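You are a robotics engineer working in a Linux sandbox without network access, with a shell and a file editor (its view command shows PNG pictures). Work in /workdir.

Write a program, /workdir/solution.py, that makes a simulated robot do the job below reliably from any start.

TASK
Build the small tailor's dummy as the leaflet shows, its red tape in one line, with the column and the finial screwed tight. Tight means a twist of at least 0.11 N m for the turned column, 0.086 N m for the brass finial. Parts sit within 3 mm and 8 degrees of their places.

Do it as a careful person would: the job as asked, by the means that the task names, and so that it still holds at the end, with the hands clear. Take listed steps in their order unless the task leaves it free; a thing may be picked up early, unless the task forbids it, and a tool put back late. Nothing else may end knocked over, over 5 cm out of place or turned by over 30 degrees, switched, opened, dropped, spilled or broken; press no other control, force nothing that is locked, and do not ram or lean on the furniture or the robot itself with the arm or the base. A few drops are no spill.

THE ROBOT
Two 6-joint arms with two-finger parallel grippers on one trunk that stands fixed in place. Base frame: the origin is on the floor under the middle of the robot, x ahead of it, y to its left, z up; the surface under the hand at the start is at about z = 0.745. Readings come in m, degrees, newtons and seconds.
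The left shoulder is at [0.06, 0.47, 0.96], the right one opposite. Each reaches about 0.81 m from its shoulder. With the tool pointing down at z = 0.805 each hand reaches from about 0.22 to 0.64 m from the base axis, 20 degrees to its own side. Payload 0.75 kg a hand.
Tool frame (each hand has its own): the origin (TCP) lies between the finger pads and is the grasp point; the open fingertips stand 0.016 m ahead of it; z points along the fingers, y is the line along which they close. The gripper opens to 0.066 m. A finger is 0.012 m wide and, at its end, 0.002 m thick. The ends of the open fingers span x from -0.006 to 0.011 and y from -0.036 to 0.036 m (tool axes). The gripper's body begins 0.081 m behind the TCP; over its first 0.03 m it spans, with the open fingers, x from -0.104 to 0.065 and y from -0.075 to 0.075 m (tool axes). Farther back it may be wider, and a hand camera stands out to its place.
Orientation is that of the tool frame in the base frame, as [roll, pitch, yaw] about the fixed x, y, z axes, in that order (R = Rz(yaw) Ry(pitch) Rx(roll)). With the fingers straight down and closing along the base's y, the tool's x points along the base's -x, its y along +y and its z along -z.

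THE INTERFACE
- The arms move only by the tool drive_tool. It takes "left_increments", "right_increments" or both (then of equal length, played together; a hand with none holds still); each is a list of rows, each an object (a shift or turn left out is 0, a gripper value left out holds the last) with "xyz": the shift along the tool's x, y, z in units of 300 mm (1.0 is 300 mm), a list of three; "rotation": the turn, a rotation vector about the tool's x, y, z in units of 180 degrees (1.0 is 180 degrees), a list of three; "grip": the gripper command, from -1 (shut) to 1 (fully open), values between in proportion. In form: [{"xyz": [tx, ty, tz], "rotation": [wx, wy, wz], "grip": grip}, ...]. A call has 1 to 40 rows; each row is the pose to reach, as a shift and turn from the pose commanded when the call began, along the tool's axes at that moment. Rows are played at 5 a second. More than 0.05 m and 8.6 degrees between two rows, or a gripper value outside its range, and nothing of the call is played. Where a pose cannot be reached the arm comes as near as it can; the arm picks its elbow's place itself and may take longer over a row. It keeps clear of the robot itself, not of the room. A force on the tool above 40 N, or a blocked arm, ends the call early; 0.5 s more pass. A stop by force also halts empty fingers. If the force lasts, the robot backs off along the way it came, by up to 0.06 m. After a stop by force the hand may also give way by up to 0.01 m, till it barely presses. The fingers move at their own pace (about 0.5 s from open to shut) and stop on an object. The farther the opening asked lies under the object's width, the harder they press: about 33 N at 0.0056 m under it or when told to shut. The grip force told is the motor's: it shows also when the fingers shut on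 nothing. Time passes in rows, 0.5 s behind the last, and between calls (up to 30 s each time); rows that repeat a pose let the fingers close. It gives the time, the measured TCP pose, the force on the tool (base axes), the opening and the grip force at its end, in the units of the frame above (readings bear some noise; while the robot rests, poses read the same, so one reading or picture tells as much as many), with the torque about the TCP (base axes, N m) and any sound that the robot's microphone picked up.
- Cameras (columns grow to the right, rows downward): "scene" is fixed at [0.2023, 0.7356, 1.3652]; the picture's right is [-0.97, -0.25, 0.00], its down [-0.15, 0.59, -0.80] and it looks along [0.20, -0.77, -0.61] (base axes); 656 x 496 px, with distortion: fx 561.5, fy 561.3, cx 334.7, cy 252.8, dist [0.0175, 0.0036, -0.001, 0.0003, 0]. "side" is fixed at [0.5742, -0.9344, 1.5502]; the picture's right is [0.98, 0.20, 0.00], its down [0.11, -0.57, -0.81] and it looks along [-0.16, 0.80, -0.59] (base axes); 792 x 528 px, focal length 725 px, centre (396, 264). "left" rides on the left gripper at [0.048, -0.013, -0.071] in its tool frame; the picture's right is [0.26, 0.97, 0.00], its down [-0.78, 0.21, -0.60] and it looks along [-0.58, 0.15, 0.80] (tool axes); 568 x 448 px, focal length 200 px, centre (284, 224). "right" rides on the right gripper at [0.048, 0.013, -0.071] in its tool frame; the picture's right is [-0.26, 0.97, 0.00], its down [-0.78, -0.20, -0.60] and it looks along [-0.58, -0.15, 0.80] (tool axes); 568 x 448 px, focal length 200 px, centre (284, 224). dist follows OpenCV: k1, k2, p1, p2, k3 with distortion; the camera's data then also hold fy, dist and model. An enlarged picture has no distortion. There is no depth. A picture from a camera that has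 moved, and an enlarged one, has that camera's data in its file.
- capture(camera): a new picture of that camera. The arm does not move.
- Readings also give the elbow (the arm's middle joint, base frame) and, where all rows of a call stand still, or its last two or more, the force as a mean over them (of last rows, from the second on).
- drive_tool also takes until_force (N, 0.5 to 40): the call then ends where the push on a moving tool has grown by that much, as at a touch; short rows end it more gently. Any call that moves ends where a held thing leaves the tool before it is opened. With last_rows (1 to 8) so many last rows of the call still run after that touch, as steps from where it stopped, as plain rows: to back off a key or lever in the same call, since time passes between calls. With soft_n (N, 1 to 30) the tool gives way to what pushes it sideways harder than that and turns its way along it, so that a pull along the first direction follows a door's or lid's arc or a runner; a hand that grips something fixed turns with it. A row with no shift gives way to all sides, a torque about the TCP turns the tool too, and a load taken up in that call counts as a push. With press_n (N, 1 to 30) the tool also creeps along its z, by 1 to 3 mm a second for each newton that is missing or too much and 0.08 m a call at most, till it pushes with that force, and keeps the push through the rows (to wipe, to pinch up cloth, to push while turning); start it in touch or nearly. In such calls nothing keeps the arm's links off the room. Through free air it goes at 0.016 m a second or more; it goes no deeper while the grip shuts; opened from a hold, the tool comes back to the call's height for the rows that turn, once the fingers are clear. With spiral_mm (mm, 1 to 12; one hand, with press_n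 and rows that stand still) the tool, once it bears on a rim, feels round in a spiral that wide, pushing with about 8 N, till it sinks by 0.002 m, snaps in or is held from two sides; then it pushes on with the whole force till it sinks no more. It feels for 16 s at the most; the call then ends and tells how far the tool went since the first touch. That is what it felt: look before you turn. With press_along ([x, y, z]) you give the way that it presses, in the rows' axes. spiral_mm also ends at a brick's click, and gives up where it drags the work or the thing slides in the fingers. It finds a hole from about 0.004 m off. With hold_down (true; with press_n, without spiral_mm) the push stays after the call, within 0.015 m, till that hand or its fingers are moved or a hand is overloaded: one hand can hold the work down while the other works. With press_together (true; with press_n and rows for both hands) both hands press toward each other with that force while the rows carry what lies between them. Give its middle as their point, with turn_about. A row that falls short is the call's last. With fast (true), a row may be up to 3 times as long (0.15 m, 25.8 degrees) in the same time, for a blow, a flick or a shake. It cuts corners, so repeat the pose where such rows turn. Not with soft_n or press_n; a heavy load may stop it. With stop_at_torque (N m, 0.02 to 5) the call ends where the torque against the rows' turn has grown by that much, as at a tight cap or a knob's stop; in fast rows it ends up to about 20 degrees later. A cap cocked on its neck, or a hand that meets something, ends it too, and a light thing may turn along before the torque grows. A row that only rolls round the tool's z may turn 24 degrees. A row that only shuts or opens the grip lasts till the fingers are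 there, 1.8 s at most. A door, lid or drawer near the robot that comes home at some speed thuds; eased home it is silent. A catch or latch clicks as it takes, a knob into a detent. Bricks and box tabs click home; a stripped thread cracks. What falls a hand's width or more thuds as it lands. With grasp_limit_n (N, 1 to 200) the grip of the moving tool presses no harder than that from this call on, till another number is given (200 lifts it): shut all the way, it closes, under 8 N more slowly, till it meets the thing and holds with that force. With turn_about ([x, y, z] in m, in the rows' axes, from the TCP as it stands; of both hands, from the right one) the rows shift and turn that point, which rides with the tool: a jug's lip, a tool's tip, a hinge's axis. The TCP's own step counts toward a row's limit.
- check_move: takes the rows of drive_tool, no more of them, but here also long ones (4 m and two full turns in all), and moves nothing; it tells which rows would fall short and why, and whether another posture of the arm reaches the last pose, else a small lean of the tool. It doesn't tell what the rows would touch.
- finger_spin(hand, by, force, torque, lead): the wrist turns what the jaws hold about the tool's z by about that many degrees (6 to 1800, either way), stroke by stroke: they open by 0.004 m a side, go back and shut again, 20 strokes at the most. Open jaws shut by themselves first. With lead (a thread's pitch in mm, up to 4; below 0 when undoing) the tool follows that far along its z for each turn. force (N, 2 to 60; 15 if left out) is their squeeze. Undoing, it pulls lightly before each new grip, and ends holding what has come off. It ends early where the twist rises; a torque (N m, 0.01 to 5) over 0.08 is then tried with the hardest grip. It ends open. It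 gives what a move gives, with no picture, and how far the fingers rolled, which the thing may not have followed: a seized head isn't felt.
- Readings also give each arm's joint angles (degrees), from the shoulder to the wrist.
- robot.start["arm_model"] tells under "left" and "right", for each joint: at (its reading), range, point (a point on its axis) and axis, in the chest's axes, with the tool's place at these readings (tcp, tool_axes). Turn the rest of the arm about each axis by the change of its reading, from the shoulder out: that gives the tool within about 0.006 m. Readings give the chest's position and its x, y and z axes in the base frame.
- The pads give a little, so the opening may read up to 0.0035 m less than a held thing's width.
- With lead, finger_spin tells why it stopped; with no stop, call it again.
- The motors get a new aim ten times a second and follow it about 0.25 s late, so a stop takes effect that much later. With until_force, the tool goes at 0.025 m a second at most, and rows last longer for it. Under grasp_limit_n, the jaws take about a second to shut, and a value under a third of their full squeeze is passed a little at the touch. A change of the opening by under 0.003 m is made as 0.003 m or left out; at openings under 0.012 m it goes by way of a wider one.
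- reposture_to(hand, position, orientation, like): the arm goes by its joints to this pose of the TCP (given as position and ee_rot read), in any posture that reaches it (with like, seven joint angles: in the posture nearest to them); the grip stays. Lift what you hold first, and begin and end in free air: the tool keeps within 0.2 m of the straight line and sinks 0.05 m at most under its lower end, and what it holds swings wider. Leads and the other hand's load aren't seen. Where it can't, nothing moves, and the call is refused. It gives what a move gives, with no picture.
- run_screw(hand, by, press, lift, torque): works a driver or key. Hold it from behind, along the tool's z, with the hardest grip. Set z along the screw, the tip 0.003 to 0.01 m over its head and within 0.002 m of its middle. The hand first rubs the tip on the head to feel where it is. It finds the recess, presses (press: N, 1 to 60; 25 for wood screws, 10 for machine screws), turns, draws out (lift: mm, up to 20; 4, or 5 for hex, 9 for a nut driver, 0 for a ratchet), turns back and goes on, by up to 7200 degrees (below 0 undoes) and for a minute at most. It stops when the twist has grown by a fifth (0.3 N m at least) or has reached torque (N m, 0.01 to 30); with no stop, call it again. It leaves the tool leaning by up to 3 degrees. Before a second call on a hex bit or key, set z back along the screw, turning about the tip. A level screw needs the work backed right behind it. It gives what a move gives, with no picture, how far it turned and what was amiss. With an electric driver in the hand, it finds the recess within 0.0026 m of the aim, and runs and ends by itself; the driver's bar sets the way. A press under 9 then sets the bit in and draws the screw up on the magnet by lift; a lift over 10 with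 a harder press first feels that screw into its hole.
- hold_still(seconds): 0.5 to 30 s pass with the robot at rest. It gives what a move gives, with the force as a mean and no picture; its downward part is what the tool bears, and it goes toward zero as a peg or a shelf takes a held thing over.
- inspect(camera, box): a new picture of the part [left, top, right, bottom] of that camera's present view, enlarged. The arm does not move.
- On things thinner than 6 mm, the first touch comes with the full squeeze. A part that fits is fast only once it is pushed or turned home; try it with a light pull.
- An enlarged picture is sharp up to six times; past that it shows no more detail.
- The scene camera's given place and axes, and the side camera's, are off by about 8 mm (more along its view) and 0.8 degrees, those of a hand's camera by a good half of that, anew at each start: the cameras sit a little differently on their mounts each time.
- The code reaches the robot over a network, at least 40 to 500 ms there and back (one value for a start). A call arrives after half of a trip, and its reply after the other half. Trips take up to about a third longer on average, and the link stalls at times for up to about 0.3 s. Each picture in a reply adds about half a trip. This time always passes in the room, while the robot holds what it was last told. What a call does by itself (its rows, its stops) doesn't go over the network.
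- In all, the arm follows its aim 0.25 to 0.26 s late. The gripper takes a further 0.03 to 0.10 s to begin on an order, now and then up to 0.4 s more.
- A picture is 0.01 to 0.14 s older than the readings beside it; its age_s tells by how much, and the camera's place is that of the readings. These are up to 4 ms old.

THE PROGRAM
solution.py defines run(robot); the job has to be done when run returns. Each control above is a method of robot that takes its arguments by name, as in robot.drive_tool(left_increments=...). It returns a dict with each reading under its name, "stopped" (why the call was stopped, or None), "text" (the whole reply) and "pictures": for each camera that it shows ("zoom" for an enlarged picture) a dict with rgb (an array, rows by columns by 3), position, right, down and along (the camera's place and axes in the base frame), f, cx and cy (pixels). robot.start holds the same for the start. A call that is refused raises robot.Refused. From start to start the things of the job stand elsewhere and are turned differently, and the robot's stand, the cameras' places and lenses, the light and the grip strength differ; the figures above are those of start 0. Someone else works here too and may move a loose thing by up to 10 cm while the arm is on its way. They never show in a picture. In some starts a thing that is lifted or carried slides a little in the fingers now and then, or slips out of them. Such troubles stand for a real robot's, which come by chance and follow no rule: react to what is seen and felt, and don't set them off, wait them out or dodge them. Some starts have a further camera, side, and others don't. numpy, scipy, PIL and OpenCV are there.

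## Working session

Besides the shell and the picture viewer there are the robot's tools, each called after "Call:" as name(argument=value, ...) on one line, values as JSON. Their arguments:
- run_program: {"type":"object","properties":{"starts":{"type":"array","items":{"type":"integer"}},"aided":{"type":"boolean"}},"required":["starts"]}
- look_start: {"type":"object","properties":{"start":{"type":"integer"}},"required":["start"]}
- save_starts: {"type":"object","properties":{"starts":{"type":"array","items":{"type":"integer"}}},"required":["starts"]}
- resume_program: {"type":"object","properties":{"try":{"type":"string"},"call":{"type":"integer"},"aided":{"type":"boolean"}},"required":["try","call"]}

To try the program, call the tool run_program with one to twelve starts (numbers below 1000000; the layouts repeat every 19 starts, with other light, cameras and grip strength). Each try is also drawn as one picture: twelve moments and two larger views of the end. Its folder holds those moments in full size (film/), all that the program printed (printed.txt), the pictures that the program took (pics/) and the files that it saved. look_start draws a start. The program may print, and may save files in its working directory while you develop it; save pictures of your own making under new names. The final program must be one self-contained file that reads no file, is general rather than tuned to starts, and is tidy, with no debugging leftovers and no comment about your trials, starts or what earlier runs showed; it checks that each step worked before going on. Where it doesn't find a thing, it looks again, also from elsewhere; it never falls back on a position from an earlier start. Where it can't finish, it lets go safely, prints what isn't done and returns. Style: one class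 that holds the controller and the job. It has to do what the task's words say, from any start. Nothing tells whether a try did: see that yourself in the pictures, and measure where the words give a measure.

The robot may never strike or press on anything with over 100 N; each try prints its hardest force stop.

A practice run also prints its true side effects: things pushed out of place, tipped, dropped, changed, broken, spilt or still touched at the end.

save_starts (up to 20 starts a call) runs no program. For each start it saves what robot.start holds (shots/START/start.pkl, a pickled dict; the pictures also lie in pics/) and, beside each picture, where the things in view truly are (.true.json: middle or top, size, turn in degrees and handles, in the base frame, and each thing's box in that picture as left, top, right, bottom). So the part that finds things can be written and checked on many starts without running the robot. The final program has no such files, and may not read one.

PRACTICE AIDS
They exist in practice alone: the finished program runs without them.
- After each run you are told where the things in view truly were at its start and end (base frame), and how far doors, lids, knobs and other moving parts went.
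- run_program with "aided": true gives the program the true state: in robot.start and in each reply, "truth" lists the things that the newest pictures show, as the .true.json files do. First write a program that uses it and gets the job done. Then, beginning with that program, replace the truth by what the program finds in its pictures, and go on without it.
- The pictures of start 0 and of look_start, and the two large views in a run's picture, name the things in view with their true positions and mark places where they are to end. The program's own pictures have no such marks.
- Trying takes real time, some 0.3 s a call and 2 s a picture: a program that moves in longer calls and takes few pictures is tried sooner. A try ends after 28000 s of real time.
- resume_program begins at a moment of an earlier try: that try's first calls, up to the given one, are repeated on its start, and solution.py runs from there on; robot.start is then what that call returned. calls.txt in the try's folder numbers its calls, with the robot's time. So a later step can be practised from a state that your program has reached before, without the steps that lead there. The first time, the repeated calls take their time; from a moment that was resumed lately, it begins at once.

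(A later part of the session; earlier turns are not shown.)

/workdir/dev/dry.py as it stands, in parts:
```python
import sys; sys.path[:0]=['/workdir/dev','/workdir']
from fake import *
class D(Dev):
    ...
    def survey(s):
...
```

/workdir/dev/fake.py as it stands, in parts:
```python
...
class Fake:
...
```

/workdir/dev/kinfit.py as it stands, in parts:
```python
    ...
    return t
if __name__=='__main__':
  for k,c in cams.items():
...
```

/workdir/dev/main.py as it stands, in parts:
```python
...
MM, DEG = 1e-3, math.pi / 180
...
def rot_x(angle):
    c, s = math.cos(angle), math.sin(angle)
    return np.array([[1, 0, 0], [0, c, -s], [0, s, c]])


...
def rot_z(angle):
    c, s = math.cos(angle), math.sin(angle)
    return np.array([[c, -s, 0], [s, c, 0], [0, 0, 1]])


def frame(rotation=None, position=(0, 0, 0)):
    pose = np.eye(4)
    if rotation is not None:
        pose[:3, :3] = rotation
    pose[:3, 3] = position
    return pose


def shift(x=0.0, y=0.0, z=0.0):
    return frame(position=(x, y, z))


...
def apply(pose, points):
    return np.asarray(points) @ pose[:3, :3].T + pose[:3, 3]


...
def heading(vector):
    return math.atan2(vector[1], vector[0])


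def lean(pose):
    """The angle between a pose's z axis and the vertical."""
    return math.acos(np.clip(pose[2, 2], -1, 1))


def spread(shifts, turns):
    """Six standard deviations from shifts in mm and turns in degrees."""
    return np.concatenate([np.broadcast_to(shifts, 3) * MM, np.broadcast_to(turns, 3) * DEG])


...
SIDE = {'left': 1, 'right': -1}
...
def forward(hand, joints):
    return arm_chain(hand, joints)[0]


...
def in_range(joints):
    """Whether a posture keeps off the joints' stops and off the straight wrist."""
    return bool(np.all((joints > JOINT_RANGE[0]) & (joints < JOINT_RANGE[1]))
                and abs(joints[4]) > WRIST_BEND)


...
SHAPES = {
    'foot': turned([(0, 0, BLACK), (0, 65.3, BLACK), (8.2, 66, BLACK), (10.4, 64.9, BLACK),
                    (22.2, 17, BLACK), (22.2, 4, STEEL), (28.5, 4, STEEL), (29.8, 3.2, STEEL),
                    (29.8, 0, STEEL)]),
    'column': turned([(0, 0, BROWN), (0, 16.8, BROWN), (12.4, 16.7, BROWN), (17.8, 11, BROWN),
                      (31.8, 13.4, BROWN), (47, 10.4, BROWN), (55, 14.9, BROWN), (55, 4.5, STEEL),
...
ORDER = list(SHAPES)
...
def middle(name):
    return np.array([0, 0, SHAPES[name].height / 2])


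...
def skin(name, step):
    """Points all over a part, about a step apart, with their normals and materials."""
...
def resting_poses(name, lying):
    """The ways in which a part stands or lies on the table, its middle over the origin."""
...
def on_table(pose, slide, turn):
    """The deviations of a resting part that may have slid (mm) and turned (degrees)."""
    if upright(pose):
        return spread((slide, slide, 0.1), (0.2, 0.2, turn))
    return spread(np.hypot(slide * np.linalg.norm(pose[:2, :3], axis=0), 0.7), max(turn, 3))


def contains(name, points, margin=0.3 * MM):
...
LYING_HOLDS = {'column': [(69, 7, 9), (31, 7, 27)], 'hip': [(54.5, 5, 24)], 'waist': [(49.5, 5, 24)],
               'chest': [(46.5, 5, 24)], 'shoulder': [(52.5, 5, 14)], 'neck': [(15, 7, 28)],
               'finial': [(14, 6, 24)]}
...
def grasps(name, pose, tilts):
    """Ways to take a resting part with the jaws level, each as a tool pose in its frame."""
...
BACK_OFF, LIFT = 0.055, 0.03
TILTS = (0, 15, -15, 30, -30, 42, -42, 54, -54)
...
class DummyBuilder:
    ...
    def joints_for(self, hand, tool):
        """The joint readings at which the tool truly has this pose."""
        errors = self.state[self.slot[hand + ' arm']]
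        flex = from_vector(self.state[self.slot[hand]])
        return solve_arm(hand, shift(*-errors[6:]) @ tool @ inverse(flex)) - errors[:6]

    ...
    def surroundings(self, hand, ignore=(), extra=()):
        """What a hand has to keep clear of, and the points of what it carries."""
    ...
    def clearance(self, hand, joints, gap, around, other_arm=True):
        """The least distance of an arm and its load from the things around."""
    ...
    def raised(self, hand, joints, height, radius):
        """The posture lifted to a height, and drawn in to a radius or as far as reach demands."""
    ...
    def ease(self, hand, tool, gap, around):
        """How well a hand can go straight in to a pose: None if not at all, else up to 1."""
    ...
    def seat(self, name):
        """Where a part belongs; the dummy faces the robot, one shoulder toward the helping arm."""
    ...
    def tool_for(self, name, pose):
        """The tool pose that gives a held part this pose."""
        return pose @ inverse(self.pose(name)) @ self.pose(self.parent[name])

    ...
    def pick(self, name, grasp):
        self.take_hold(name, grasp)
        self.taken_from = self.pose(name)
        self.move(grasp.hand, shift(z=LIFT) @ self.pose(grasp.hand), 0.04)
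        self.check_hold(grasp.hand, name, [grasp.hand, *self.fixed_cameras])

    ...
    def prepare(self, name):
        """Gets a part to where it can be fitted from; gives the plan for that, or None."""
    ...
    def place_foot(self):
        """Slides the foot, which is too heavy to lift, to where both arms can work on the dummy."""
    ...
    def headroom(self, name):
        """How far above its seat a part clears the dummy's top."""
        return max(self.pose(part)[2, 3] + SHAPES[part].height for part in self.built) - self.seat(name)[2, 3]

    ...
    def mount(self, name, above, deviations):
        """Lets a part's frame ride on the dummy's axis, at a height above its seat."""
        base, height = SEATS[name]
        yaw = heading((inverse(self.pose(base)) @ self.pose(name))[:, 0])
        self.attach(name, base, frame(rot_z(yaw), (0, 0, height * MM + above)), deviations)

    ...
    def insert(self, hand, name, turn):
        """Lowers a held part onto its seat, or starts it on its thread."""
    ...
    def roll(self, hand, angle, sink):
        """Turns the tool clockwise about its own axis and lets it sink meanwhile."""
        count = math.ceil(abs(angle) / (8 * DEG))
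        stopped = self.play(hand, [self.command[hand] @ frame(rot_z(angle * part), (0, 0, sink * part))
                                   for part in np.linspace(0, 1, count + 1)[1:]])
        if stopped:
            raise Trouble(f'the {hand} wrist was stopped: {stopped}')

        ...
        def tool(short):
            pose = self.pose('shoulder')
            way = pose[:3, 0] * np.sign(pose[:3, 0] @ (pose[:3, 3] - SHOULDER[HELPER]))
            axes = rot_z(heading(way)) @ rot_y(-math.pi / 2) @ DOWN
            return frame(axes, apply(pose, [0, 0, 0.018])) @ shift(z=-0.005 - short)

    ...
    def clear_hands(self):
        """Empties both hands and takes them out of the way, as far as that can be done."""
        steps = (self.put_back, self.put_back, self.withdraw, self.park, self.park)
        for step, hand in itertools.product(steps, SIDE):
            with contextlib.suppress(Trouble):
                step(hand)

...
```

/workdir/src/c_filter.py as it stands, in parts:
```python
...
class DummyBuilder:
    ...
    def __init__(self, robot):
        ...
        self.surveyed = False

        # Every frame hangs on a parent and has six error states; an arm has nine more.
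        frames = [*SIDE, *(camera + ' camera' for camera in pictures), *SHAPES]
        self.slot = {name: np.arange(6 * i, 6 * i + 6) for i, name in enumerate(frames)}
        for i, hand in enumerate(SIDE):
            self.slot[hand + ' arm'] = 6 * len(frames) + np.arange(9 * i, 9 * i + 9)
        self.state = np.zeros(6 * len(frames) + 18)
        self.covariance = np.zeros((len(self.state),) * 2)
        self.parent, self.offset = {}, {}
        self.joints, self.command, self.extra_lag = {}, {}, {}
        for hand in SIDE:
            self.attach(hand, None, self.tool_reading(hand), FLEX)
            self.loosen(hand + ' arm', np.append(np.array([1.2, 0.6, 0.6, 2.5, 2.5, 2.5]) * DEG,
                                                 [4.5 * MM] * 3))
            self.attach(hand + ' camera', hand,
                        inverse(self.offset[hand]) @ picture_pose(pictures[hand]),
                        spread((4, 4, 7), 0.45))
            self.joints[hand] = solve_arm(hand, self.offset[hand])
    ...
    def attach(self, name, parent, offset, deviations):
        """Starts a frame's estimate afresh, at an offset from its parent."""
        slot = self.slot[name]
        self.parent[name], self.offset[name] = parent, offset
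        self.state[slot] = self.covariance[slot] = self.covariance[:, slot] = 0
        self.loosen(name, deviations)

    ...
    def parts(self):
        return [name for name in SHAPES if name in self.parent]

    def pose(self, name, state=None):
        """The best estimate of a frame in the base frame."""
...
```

View /workdir/v/a.png

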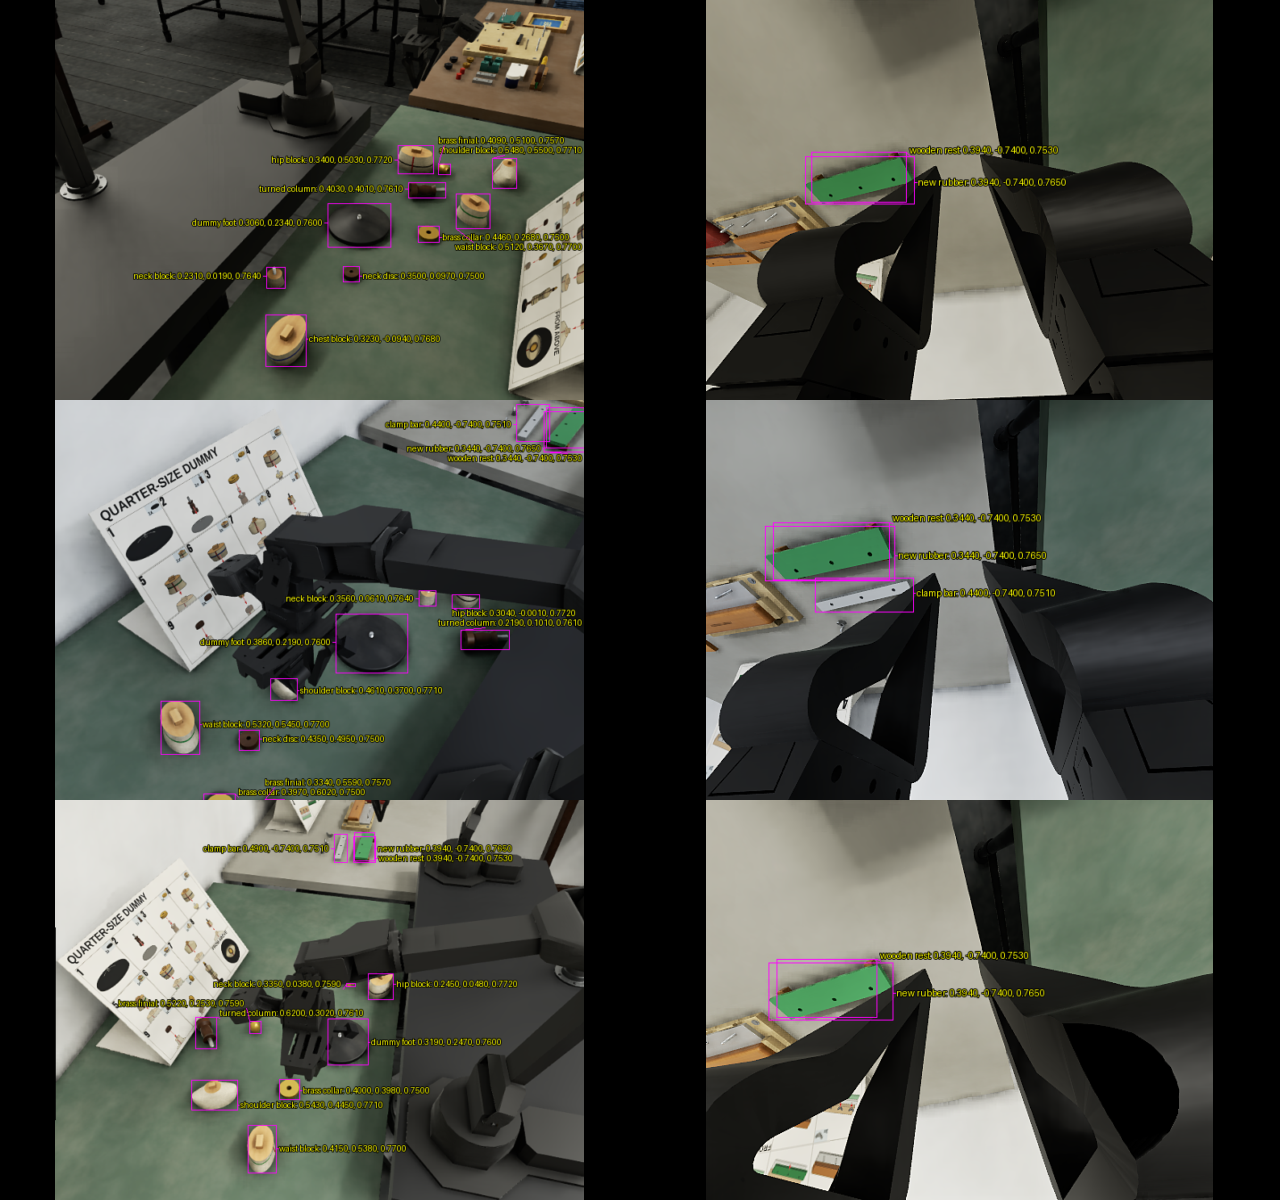

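```bash
cd /workdir; nproc; cat > dev/fall.py <<'E'
"""Offline: a part lies at a random place when its turn comes; can it be brought to its seat?"""
import sys; args=sys.argv[1:]; sys.argv=sys.argv[:1]; sys.path.insert(0,'/workdir/dev')
from dry import *
import copy, multiprocessing as mp
def prepared(n):
    b=D(Fake(n)); b.survey(); b.place_foot()
    for name in ORDER[1:]: b.prepare(name)
    b.clear_hands(); return b
def scene(n,k,b0):
    rng=np.random.default_rng(1000*n+k)
    b=copy.copy(b0)
    for f in ('state','covariance','parent','offset','joints','command','extra_lag','built'): setattr(b,f,copy.deepcopy(getattr(b0,f)))
    b.robot=Spy(copy.deepcopy(b0.robot.r)); b.log=[]
    name=rng.choice(['column']*4+['finial']*2+['neck']*2+ORDER[2:])
    for p in ORDER[1:ORDER.index(name)]:
        b.attach(p,None,b.seat(p),spread(.3,.3)); b.mount(p,0,spread(.3,.3)); b.built.append(p)
    lying=name in LYING_HOLDS and rng.random()<{'column':.9,'finial':.7,'neck':.5,'collar':.1,'disc':.1}.get(name,.3)
    around=b.surroundings(BUILDER,ignore=[name]); poses=resting_poses(name,lying)
    edge=b.leaflet[:43]
    while True:
        P=shift(rng.uniform(.2,.64),rng.uniform(-.25,.72))@frame(rot_z(rng.uniform(0,6.3)))@poses[rng.integers(len(poses))]
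        pts=apply(P,b.cloud[name])
        near=edge[np.argmin(np.linalg.norm(edge[:,:2]-P[:2,3],axis=1))]
        if P[0,3]>near[0] and abs(P[1,3]-near[1])<.02: continue
        if around.tree.query(pts)[0].min()>.003 and all(math.dist(P[:2,3],b.pose(o)[:2,3])>SHAPES[o].rings[:,2].max() for o in b.parts() if o!=name) and pts[:,0].min()>.175: break
    b.attach(name,None,P,on_table(P,1,1)); return b,name,lying,P
def trial(n):
    b0=prepared(n); out=[]
    for k in range(N):
        b,name,lying,P=scene(n,k,b0); t=time.time()
        try:
            plan=b.prepare(name); r='ok' if plan else 'FAIL'
            if plan: b.pick(name,plan[0]); b.go(plan[0].hand,b.tool_for(name,b.seat(name)@shift(z=b.headroom(name)+.02)@plan[1]))
        except Trouble as e: r='TROUBLE '+str(e)
        c=apply(P,middle(name)); d=b0.surroundings(BUILDER,ignore=[name])
        out.append((n,k,name,lying,r,np.round(c[:2],3),round(heading(P[:,2 if lying else 0])/DEG),' '.join(b.log),round(time.time()-t,1)))
    return out
N=12
if __name__=='__main__':
    N=int(args[0]); ns=list(map(int,args[1:])) or range(19)
    with mp.Pool(3) as p: res=sum(p.map(trial,ns,1),[])
    pickle.dump(res,open('/tmp/fall.pkl','wb'))
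    for r in res:
        if r[4]!='ok': print(*r)
    print(sum(r[4]=='ok' for r in res),'of',len(res),'max time',max(r[-1] for r in res),'mean moves',np.mean([len(r[7].split()) for r in res]))
E
cd /tmp; export OMP_NUM_THREADS=1 OPENBLAS_NUM_THREADS=1; time python3 /workdir/dev/fall.py 12
```

```text
2
0 0 neck True FAIL [ 0.22 -0.23] 69  0.8
0 3 shoulder True FAIL [0.55 0.32] -26  0.6
0 10 shoulder True FAIL [ 0.56 -0.1 ] 65  0.4
2 4 chest True FAIL [0.22 0.31] 138  0.6
2 6 column True FAIL [ 0.62 -0.18] -62  0.6
2 7 neck True FAIL [0.29 0.39] -75 nec:l0>(38,38) nec:l0>(40,37) nec:l0>(40,37) nec:l0>(40,37) nec:l0>(40,37) 27.1
2 11 chest True FAIL [ 0.5  -0.02] 41  0.5
5 1 column True FAIL [0.23 0.32] -97  0.6
5 3 finial True FAIL [0.42 0.03] -163  1.5
5 10 finial True FAIL [ 0.53 -0.19] 9 fin:r0>(26,3) fin:l0>(27,3) fin:l15>(27,3) fin:l15>(27,3) fin:l15>(27,3) 44.5
6 7 finial True FAIL [0.46 0.09] -4  1.8
7 4 column True FAIL [ 0.21 -0.22] -82  0.8
8 6 shoulder True FAIL [ 0.57 -0.06] 83  0.5
9 4 shoulder True FAIL [0.29 0.61] -180  0.5
10 1 neck False TROUBLE no clear way for the left arm [0.35 0.1 ] 109 nec:l15>(33,8) 0.3
10 3 finial False TROUBLE no clear way for the left arm [0.34 0.09] 79 fin:l0 0.6
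10 4 neck True TROUBLE no clear way for the left arm [0.3 0.1] -176 nec:l0>(32,7) nec:l0 12.2
11 2 shoulder True FAIL [0.53 0.13] 4  0.3
11 10 shoulder True FAIL [0.41 0.47] -36 sho:l30>(40,50) sho:l30>(42,52) sho:l30>(44,54) sho:l30>(46,56) sho:l30>(48,57) 91.2
13 2 shoulder True FAIL [0.54 0.14] 100 sho:l-30>(53,28) sho:l-30>(53,28) sho:l-30>(53,28) sho:l-30>(53,28) sho:l-30>(53,28) 42.5
13 4 column True FAIL [ 0.58 -0.02] -100  0.8
13 6 neck False FAIL [ 0.64 -0.08] 94  0.9
13 8 neck False TROUBLE no clear way for the left arm [0.28 0.31] 177 nec:l0 0.5
14 6 hip True FAIL [0.34 0.31] -88  0.4
15 11 column True FAIL [0.57 0.01] 110  0.4
17 10 neck True TROUBLE no clear way for the left arm [0.43 0.27] -11 nec:l0>(42,25) nec:l42 6.8
17 11 neck True FAIL [ 0.62 -0.03] 106  0.8
18 1 shoulder True FAIL [ 0.57 -0.01] -85  0.3
18 2 neck True FAIL [0.27 0.22] 169  0.5
18 4 shoulder True FAIL [0.47 0.27] 178  0.3
18 5 neck True FAIL [ 0.57 -0.03] 130  0.5
18 10 finial True FAIL [ 0.22 -0.07] -110 fin:l42>(38,34) fin:l0>(40,33) fin:l0>(42,33) fin:l0>(44,33) fin:l0>(46,33) 20.8
196 of 228 max time 91.2 mean moves 1.6578947368421053
real	3m58.751s
user	7m27.961s
sys	0m0.262s
```

```bash
cd /workdir; cat > dev/fallwhy.py <<'E'
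import sys; cases=[tuple(map(int,a.split(':'))) for a in sys.argv[1:]]; sys.path.insert(0,'/workdir/dev')
from fall import *
cache={}
for n,k in cases:
    if n not in cache: cache[n]=prepared(n)
    b,name,lying,P=scene(n,k,cache[n]); around=b.surroundings('left',ignore=[name]); c=apply(P,middle(name))
    near=sorted((round(cKDTree(apply(b.pose(o),b.cloud[o])).query(apply(P,b.cloud[name]))[0].min()/MM),o) for o in b.parts() if o!=name)[:2]
    print(n,k,name,lying,np.round(c[:2],3),'axis',round(heading(P[:,2])/DEG),'near',near,'leaflet',round(cKDTree(b.leaflet).query(apply(P,b.cloud[name]))[0].min()/MM),'foot',b.pose('foot')[:2,3])
    rows=[]
    for h in SIDE:
        for g in grasps(name,P,TILTS):
            ps=np.array([b.joints_for(h,p) for p in (P@g.tool,P@g.tool@shift(z=-BACK_OFF),shift(z=LIFT)@P@g.tool)])
            if all(in_range(p) for p in ps): rows.append('%s%d/%.1f:%d%s'%(h[0],g.tilt,g.tool[2,2],min(b.clearance(h,p,g.opening,around,False) for p in ps)/MM,'' if b.ease(h,P@g.tool,g.opening,around) is None else '*'))
    print('    ',len(list(grasps(name,P,TILTS))),' '.join(rows[:30]))
E
cd /tmp; export OMP_NUM_THREADS=1 OPENBLAS_NUM_THREADS=1; python3 /workdir/dev/fallwhy.py 0:0 0:3 0:10 2:4 2:6 2:7 2:11 5:1 5:3 5:10 6:7 7:4 9:4 11:2 11:10 13:2 14:6 18:2 18:4 18:10; python3 - <<'E'
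import sys; sys.path.insert(0,'/workdir/dev')
from main import *
for n in LYING_HOLDS:
    P=resting_poses(n,True)[0]; print(n,round(lean(P)/DEG),[(g.tilt,round(g.tool[2,2],2)) for g in grasps(n,P,TILTS)][::2])
E
```

```text
0 0 neck True [ 0.22 -0.23] axis 69 near [(278, 'foot'), (311, 'hip')] leaflet 426 foot [0.32 0.12]
     18 r0/0.1:-18 r0/0.1:-20 r15/-0.2:-11 r30/-0.5:-6 r42/-0.6:-2 r54/-0.8:-11
0 3 shoulder True [0.55 0.32] axis -26 near [(128, 'finial'), (168, 'disc')] leaflet 78 foot [0.32 0.12]
     4 
0 10 shoulder True [ 0.56 -0.1 ] axis 65 near [(167, 'neck'), (225, 'foot')] leaflet 42 foot [0.32 0.12]
     4 
2 4 chest True [0.22 0.31] axis 138 near [(122, 'foot'), (162, 'hip')] leaflet 408 foot [0.37 0.17]
     12 l0/-0.3:-5 l15/-0.0:2
2 6 column True [ 0.62 -0.18] axis -62 near [(129, 'hip'), (212, 'chest')] leaflet 35 foot [0.37 0.17]
     26 
2 7 neck True [0.29 0.39] axis -75 near [(154, 'foot'), (160, 'finial')] leaflet 374 foot [0.37 0.17]
     18 l0/0.1:57* l0/0.1:56* l15/-0.2:57* l15/0.3:47* l-15/0.3:49* l-15/-0.2:58* l30/-0.5:27* l30/0.5:34* l-30/0.5:36* l-30/-0.5:37* l42/-0.6:-13 l42/0.7:18* l-42/-0.6:-9 l54/-0.8:-38 l54/0.8:-11 l-54/-0.8:-35
2 11 chest True [ 0.5  -0.02] axis 41 near [(119, 'foot'), (161, 'hip')] leaflet 122 foot [0.37 0.17]
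     12 
5 1 column True [0.23 0.32] axis -97 near [(61, 'finial'), (137, 'foot')] leaflet 369 foot [0.35 0.12]
     26 l0/0.1:-4 l0/0.1:-4 l0/0.1:-8 l0/0.1:-8 l15/-0.2:-6 l15/-0.2:-10 l15/0.3:-5 l-15/-0.2:-6 l-15/0.3:-6 l-15/-0.2:-9 l30/-0.5:-8 l30/-0.5:-12 l30/0.5:-3 l-30/-0.5:-8 l-30/0.5:-4 l-30/-0.5:-12 l42/-0.6:-19 l42/-0.6:-17 l42/0.7:-5 l-42/-0.6:-15 l-42/-0.6:-13 l54/-0.8:-32 l54/-0.8:-31 l-54/-0.8:-32 l-54/-0.8:-30
5 3 finial True [0.42 0.03] axis -163 near [(32, 'foot'), (82, 'column')] leaflet 176 foot [0.35 0.12]
     18 l0/-0.0:-43 l0/-0.0:-43 l15/-0.3:-25 l-15/0.3:-36 l-15/-0.3:-27 l30/-0.5:-13 l-30/-0.5:-13 l42/-0.7:-9 l-42/-0.7:-11 l54/-0.8:-12 l-54/-0.8:-3 r15/-0.3:-6 r-15/-0.3:-5 r30/-0.5:-13 r-30/-0.5:-13 r42/-0.7:-9 r-42/-0.7:-11 r54/-0.8:-12 r-54/-0.8:-3
5 10 finial True [ 0.53 -0.19] axis 9 near [(275, 'foot'), (317, 'hip')] leaflet 165 foot [0.35 0.12]
     18 r0/-0.0:57* r0/-0.0:57* r15/0.3:55* r-15/0.3:57* r30/0.5:44* r-30/0.5:41* r42/0.7:17 r-42/0.7:22 r54/0.8:-12 r-54/0.8:2
6 7 finial True [0.46 0.09] axis -4 near [(41, 'foot'), (90, 'column')] leaflet 113 foot [0.35 0.15]
     18 l0/-0.0:-19 l0/-0.0:-19 l15/0.3:-41 l-15/0.3:-40 l30/0.5:-39 l-30/0.5:-38 l42/0.7:-39 l-42/0.7:-37 l54/0.8:-45 l-54/0.8:-45
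7 4 column True [ 0.21 -0.22] axis -82 near [(129, 'hip'), (177, 'chest')] leaflet 407 foot [0.37 0.17]
     26 l-42/0.7:-24 r0/0.1:-17 r0/0.1:-17 r0/0.1:-24 r0/0.1:-24 r15/-0.2:-14 r15/-0.2:-24 r15/0.3:-24 r-15/-0.2:-15 r-15/0.3:-24 r-15/-0.2:-24 r30/-0.5:-12 r30/-0.5:-24 r30/0.5:-24 r-30/-0.5:-12 r-30/0.5:-24 r-30/-0.5:-24 r42/0.7:-24 r-42/-0.6:-14 r-42/0.7:-24 r-42/-0.6:-24 r-54/-0.8:-30
9 4 shoulder True [0.29 0.61] axis -180 near [(242, 'disc'), (287, 'foot')] leaflet 304 foot [0.39 0.22]
     4 
11 2 shoulder True [0.53 0.13] axis 4 near [(5, 'disc'), (73, 'neck')] leaflet 100 foot [0.33 0.21]
     4 
11 10 shoulder True [0.41 0.47] axis -36 near [(157, 'foot'), (192, 'hip')] leaflet 216 foot [0.33 0.21]
     4 l30/-0.2:45* l-30/-0.2:41* l42/-0.4:17* l-42/-0.4:23*
13 2 shoulder True [0.54 0.14] axis 100 near [(16, 'disc'), (128, 'foot')] leaflet 26 foot [0.32 0.2 ]
     4 l30/-0.2:6* l-30/-0.2:7* l42/-0.4:5* l-42/-0.4:7*
14 6 hip True [0.34 0.31] axis -88 near [(16, 'shoulder'), (62, 'disc')] leaflet 291 foot [0.34 0.13]
     6 l15/-0.2:-1 l-15/-0.2:0 l30/-0.4:-24 l-30/-0.4:-1 l42/-0.6:-26 l-42/-0.6:-9
18 2 neck True [0.27 0.22] axis 169 near [(6, 'foot'), (56, 'column')] leaflet 315 foot [0.35 0.2 ]
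     18 l0/0.1:-12 l0/0.1:-30 l15/-0.2:-12 l15/0.3:-47 l-15/0.3:-42 l-15/-0.2:-17 l30/-0.5:-32 l30/0.5:-48 l-30/0.5:-45 l-30/-0.5:-13 l42/-0.6:-32 l42/0.7:-50 l-42/0.7:-46 l-42/-0.6:-32 l54/0.8:-44 l-54/0.8:-44 l-54/-0.8:-32
18 4 shoulder True [0.47 0.27] axis 178 near [(39, 'foot'), (87, 'column')] leaflet 106 foot [0.35 0.2 ]
     4 l30/-0.2:-30 l-30/-0.2:-29 l42/-0.4:-29 l-42/-0.4:-28
18 10 finial True [ 0.22 -0.07] axis -110 near [(222, 'foot'), (256, 'hip')] leaflet 377 foot [0.35 0.2 ]
     18 l0/-0.0:-11 l0/-0.0:-11 l15/0.3:-4 l-15/0.3:-6 l30/0.5:1 l-30/0.5:0 l42/0.7:4* l-42/0.7:3* l54/0.8:-12 l-54/0.8:2 r0/-0.0:-11 r15/0.3:-4 r-15/-0.3:-16 r30/0.5:1 r-42/-0.7:-24 r-54/-0.8:-32
column 93 [(0, np.float64(0.05)), (0, np.float64(0.05)), (15, np.float64(-0.21)), (15, np.float64(0.31)), (-15, np.float64(0.31)), (30, np.float64(-0.45)), (30, np.float64(0.54)), (-30, np.float64(0.54)), (42, np.float64(-0.63)), (42, np.float64(0.71)), (-42, np.float64(0.71)), (54, np.float64(-0.78)), (-54, np.float64(-0.78))]
hip 94 [(15, np.float64(-0.19)), (30, np.float64(-0.44)), (42, np.float64(-0.62))]
waist 89 [(15, np.float64(-0.28)), (30, np.float64(-0.52)), (42, np.float64(-0.68))]
chest 73 [(0, np.float64(-0.29)), (15, np.float64(-0.53)), (-15, np.float64(-0.03)), (30, np.float64(-0.73)), (42, np.float64(-0.86)), (54, np.float64(-0.95))]
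shoulder 108 [(30, np.float64(-0.21)), (42, np.float64(-0.41))]
neck 93 [(0, np.float64(0.05)), (15, np.float64(-0.21)), (-15, np.float64(0.31)), (30, np.float64(-0.45)), (-30, np.float64(0.54)), (42, np.float64(-0.63)), (-42, np.float64(0.71)), (54, np.float64(-0.78)), (-54, np.float64(0.84))]
finial 90 [(0, np.float64(-0.0)), (15, np.float64(-0.26)), (-15, np.float64(0.26)), (30, np.float64(-0.5)), (-30, np.float64(0.5)), (42, np.float64(-0.67)), (-42, np.float64(0.67)), (54, np.float64(-0.81)), (-54, np.float64(0.81))]
```

```bash
cd /tmp; cat > /tmp/rt.py <<'E'
import sys; sys.path.insert(0,'/workdir/dev')
from fall import *
old=D.route
def route(s,h,goal):
    r=old(s,h,goal)
    if r is None:
        around=s.surroundings(h); st=s.joints[h]
        print('  no route',h,'from',s.pose(h)[:3,3],s.pose(h)[:3,2],np.round(st/DEG),'to',forward(h,goal)[:3,3],forward(h,goal)[:3,2],np.round(goal/DEG),'ends',[round(s.clearance(h,j,s.gap(h),around)/MM) for j in (st,goal)],'foot',s.pose('foot')[:2,3],'other',s.pose(OTHER[h])[:3,3])
        for j in (st,goal):
            print('     ',[None if (q:=s.raised(h,j,z,1)) is None else round(s.clearance(h,q,s.gap(h),around)/MM) for z in np.arange(.81,1.21,.03)])
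    return r
D.route=route
for n,k in ((10,1),(10,3),(10,4),(13,8),(17,10)):
    b,name,lying,P=scene(n,k,prepared(n)); print(n,k,name)
    try:
        plan=b.prepare(name); b.pick(name,plan[0]); b.go(plan[0].hand,b.tool_for(name,b.seat(name)@shift(z=b.headroom(name)+.02)@plan[1]))
    except Trouble as e: print(e,b.log)
E
export OMP_NUM_THREADS=1 OPENBLAS_NUM_THREADS=1; python3 /tmp/rt.py
```

```text
10 1 neck
  no route left from [0.35 0.1  0.8 ] [-0.09  0.24 -0.97] [ 54.  45.  72.  -4.  77. -15.] to [0.33 0.08 0.8 ] [ 0.23 -0.13 -0.97] [  59.   30.  102.  -12.   36. -142.] ends [18, 24] foot [0.39 0.19] other [ 0.33 -0.49  0.98]
      [22, 16, 12, 12, 26, 27, 30, 39, 56, 83, 282, 248, None, None]
      [21, 16, 15, 22, 28, 37, 49, 61, 78, 100, 299, 305, 300, 295]
no clear way for the left arm ['nec:l15>(33,8)']
10 3 finial
  no route left from [0.33 0.49 0.98] [-0. -0. -1.] [ -4. -14. 121.   0.  73.  -4.] to [0.34 0.09 0.82] [ 0. -0. -1.] [ 54.  33.  89.  -0.  58. -25.] ends [116, 12] foot [0.39 0.19] other [ 0.33 -0.49  0.98]
      [116, 116, 116, 116, 116, 116, 121, 135, 152, 171, 192, 210, 227, 246]
      [12, 13, 10, 15, 20, 28, 37, 48, 67, 81, 291, 288, 302, 308]
no clear way for the left arm ['fin:l0']
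10 4 neck
  no route left from [0.31 0.08 0.82] [-0.  0. -1.] [  57.   32.   90.    0.   58. -154.] to [0.32 0.08 0.82] [ 0. -0. -1.] [57. 33. 88. -0. 59. 25.] ends [20, 18] foot [0.39 0.19] other [ 0.33 -0.49  0.98]
      [20, 17, 15, 22, 27, 39, 51, 64, 80, 261, 288, 291, 303, 307]
      [18, 16, 13, 21, 25, 37, 50, 63, 80, 262, 288, 287, 301, 301]
no clear way for the left arm ['nec:l0>(32,7)', 'nec:l0']
13 8 neck
  no route left from [0.29 0.31 0.8 ] [-0.  0. -1.] [ 35.   9. 137.   0.  34. 122.] to [0.32 0.2  1.05] [ 0.  0. -1.] [  46.    2.   89.   -0.   89. -155.] ends [17, 30] foot [0.32 0.2 ] other [ 0.33 -0.49  0.98]
      [19, 16, 12, 17, 27, 45, 63, 69, 82, 176, 189, 205, 222, 241]
      [30, 30, 30, 30, 30, 30, 30, 30, 30, 60, 90, 288, 309, 309]
no clear way for the left arm ['nec:l0']
17 10 neck
  no route left from [0.41 0.26 0.82] [-0.  0. -1.] [  31.   24.  105.    0.   51. -154.] to [0.37 0.26 0.81] [ 0.67 -0.06 -0.74] [ 48.  17. 140.  71. -28. 146.] ends [37, 33] foot [0.31 0.13] other [ 0.33 -0.49  0.98]
      [37, 53, 59, 63, 69, 79, 237, 249, 263, 279, 297, 309, 305, 303]
      [34, 32, 29, 29, 32, 37, 53, 71, 161, 174, 190, 207, 227, 247]
no clear way for the left arm ['nec:l0>(42,25)', 'nec:l42']
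```

```bash
cd /workdir; python3 - <<'E'
import sys; sys.path.insert(0,'dev')
from main import *
for n in ORDER[1:]:
    p,nr,_=skin(n,1.5*MM); S=SHAPES[n]
    g=np.mgrid[-.05:.05:.001,-.04:.04:.001,0:.08:.001].reshape(3,-1).T; c=g[contains(n,g,0)].mean(0)
    if S.tenon is not None: p=np.vstack([p,[(a*S.tenon[0],b*S.tenon[1],S.height) for a in (-1,1) for b in (-1,1)]])
    A=np.arange(-180,180); h=np.array([(c-p).dot(rot_x(a*DEG)[2]).max() for a in A])
    loc=[(int(a),round(h[i]/MM,1),round((min(max(np.roll(h,-i)[:25]),max(np.roll(h,-i)[-25:]))-h[i])/MM,2)) for i,a in enumerate(A) if h[i]<=np.roll(h,3-i)[:7].min()]
    print(n,np.round(c/MM,1),loc)
E
grep -n 'resting_poses\|LYING_HOLDS\|sightings\|set_downs\|\.find(\|recognise' -r src dev/harness.py dev/dry.py dev/fall.py | cut -c1-170
```

```text
column [ 0.   0.  26.7] [(-180, np.float64(53.3), np.float64(0.07)), (-93, np.float64(16.0), np.float64(8.99)), (0, np.float64(26.7), np.float64(4.24)), (93, np.float64(16.0), np.float64(9.3))]
collar [ 0. -0.  5.] [(-180, np.float64(5.0), np.float64(7.81)), (-91, np.float64(21.1), np.float64(0.36)), (0, np.float64(5.0), np.float64(7.85)), (91, np.float64(21.1), np.float64(0.36))]
hip [ 0.   1.  22.6] [(-180, np.float64(32.4), np.float64(0.47)), (-152, np.float64(31.2), np.float64(1.57)), (-94, np.float64(27.5), np.float64(5.02)), (0, np.float64(22.6), np.float64(8.63)), (94, np.float64(27.4), np.float64(4.91)), (150, np.float64(31.8), np.float64(1.42))]
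waist [ 0.   0.1 20.3] [(-180, np.float64(29.7), np.float64(0.68)), (-147, np.float64(28.5), np.float64(1.0)), (-95, np.float64(24.0), np.float64(4.89)), (0, np.float64(20.3), np.float64(7.86)), (89, np.float64(24.4), np.float64(5.6)), (150, np.float64(29.1), np.float64(1.33))]
chest [ 0.  -2.2 20.4] [(-180, np.float64(26.6), np.float64(0.35)), (-151, np.float64(27.5), np.float64(0.5)), (-84, np.float64(26.7), np.float64(4.17)), (0, np.float64(20.4), np.float64(7.1)), (73, np.float64(27.2), np.float64(1.95)), (156, np.float64(26.1), np.float64(0.89))]
shoulder [-0.  -0.3 18.4] [(-180, np.float64(34.6), np.float64(0.26)), (-104, np.float64(21.1), np.float64(6.14)), (0, np.float64(18.4), np.float64(8.77)), (108, np.float64(21.6), np.float64(5.52))]
neck [-0.   0.  11.5] [(-180, np.float64(26.5), np.float64(0.04)), (-93, np.float64(14.4), np.float64(2.48)), (0, np.float64(11.5), np.float64(4.82)), (93, np.float64(14.4), np.float64(2.44))]
disc [-0. -0.  5.] [(-180, np.float64(4.5), np.float64(5.49)), (-91, np.float64(15.3), np.float64(0.39)), (0, np.float64(5.0), np.float64(5.55)), (91, np.float64(15.3), np.float64(0.39))]
finial [-0.   0.  13.3] [(-180, np.float64(15.7), np.float64(0.02)), (-117, np.float64(12.5), np.float64(0.04)), (-90, np.float64(11.9), np.float64(0.68)), (0, np.float64(13.3), np.float64(2.29)), (90, np.float64(11.9), np.float64(0.68)), (117, np.float64(12.5), np.float64(0.04))]
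src/b_vision.py:114:def resting_poses(name, lying):
src/b_vision.py:234:LYING_HOLDS = {'column': [(69, 7, 9), (31, 7, 27)], 'hip': [(54.5, 5, 24)], 'waist': [(49.5, 5, 24)],
src/b_vision.py:250:                 for hold in LYING_HOLDS.get(name, []) for k in (0, 1)]
src/b_vision.py:445:def sightings(view, camera, name, lying, places, hidden):
src/b_vision.py:447:    poses, found = resting_poses(name, lying), []
src/e_tsearch.py:17:        poses = sightings(view, self.pose(view.eye), name, lying, places, self.hider(view.eye))
src/e_tsearch.py:22:            if close is not None and self.recognise(close, name, pose):
src/e_tsearch.py:26:    def recognise(self, view, name, pose):
src/e_tsearch.py:51:                    if name in LYING_HOLDS or not lying:
src/e_tsearch.py:52:                        self.find(view, name, lying)
src/f_plan.py:45:    def set_downs(self, hand, name, tool, place, standing=True):
src/f_plan.py:67:            poses = [seat] if SHAPES[name].taped else self.set_downs(grasp.hand, name, grasp.tool, seat[:3, 3])
src/f_plan.py:120:                    for place in self.set_downs(grasp.hand, name, grasp.tool, spot, standing):
dev/harness.py:69:        super().find(view,name,lying)
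dev/harness.py:81:        if traceback.extract_stack(limit=2)[0].name!='recognise': s.say('forget',s.es(name),traceback.extract_stack(limit=2)[0].name)
dev/fall.py:17:    lying=name in LYING_HOLDS and rng.random()<{'column':.9,'finial':.7,'neck':.5,'collar':.1,'disc':.1}.get(name,.3)
dev/fall.py:18:    around=b.surroundings(BUILDER,ignore=[name]); poses=resting_poses(name,lying)
```

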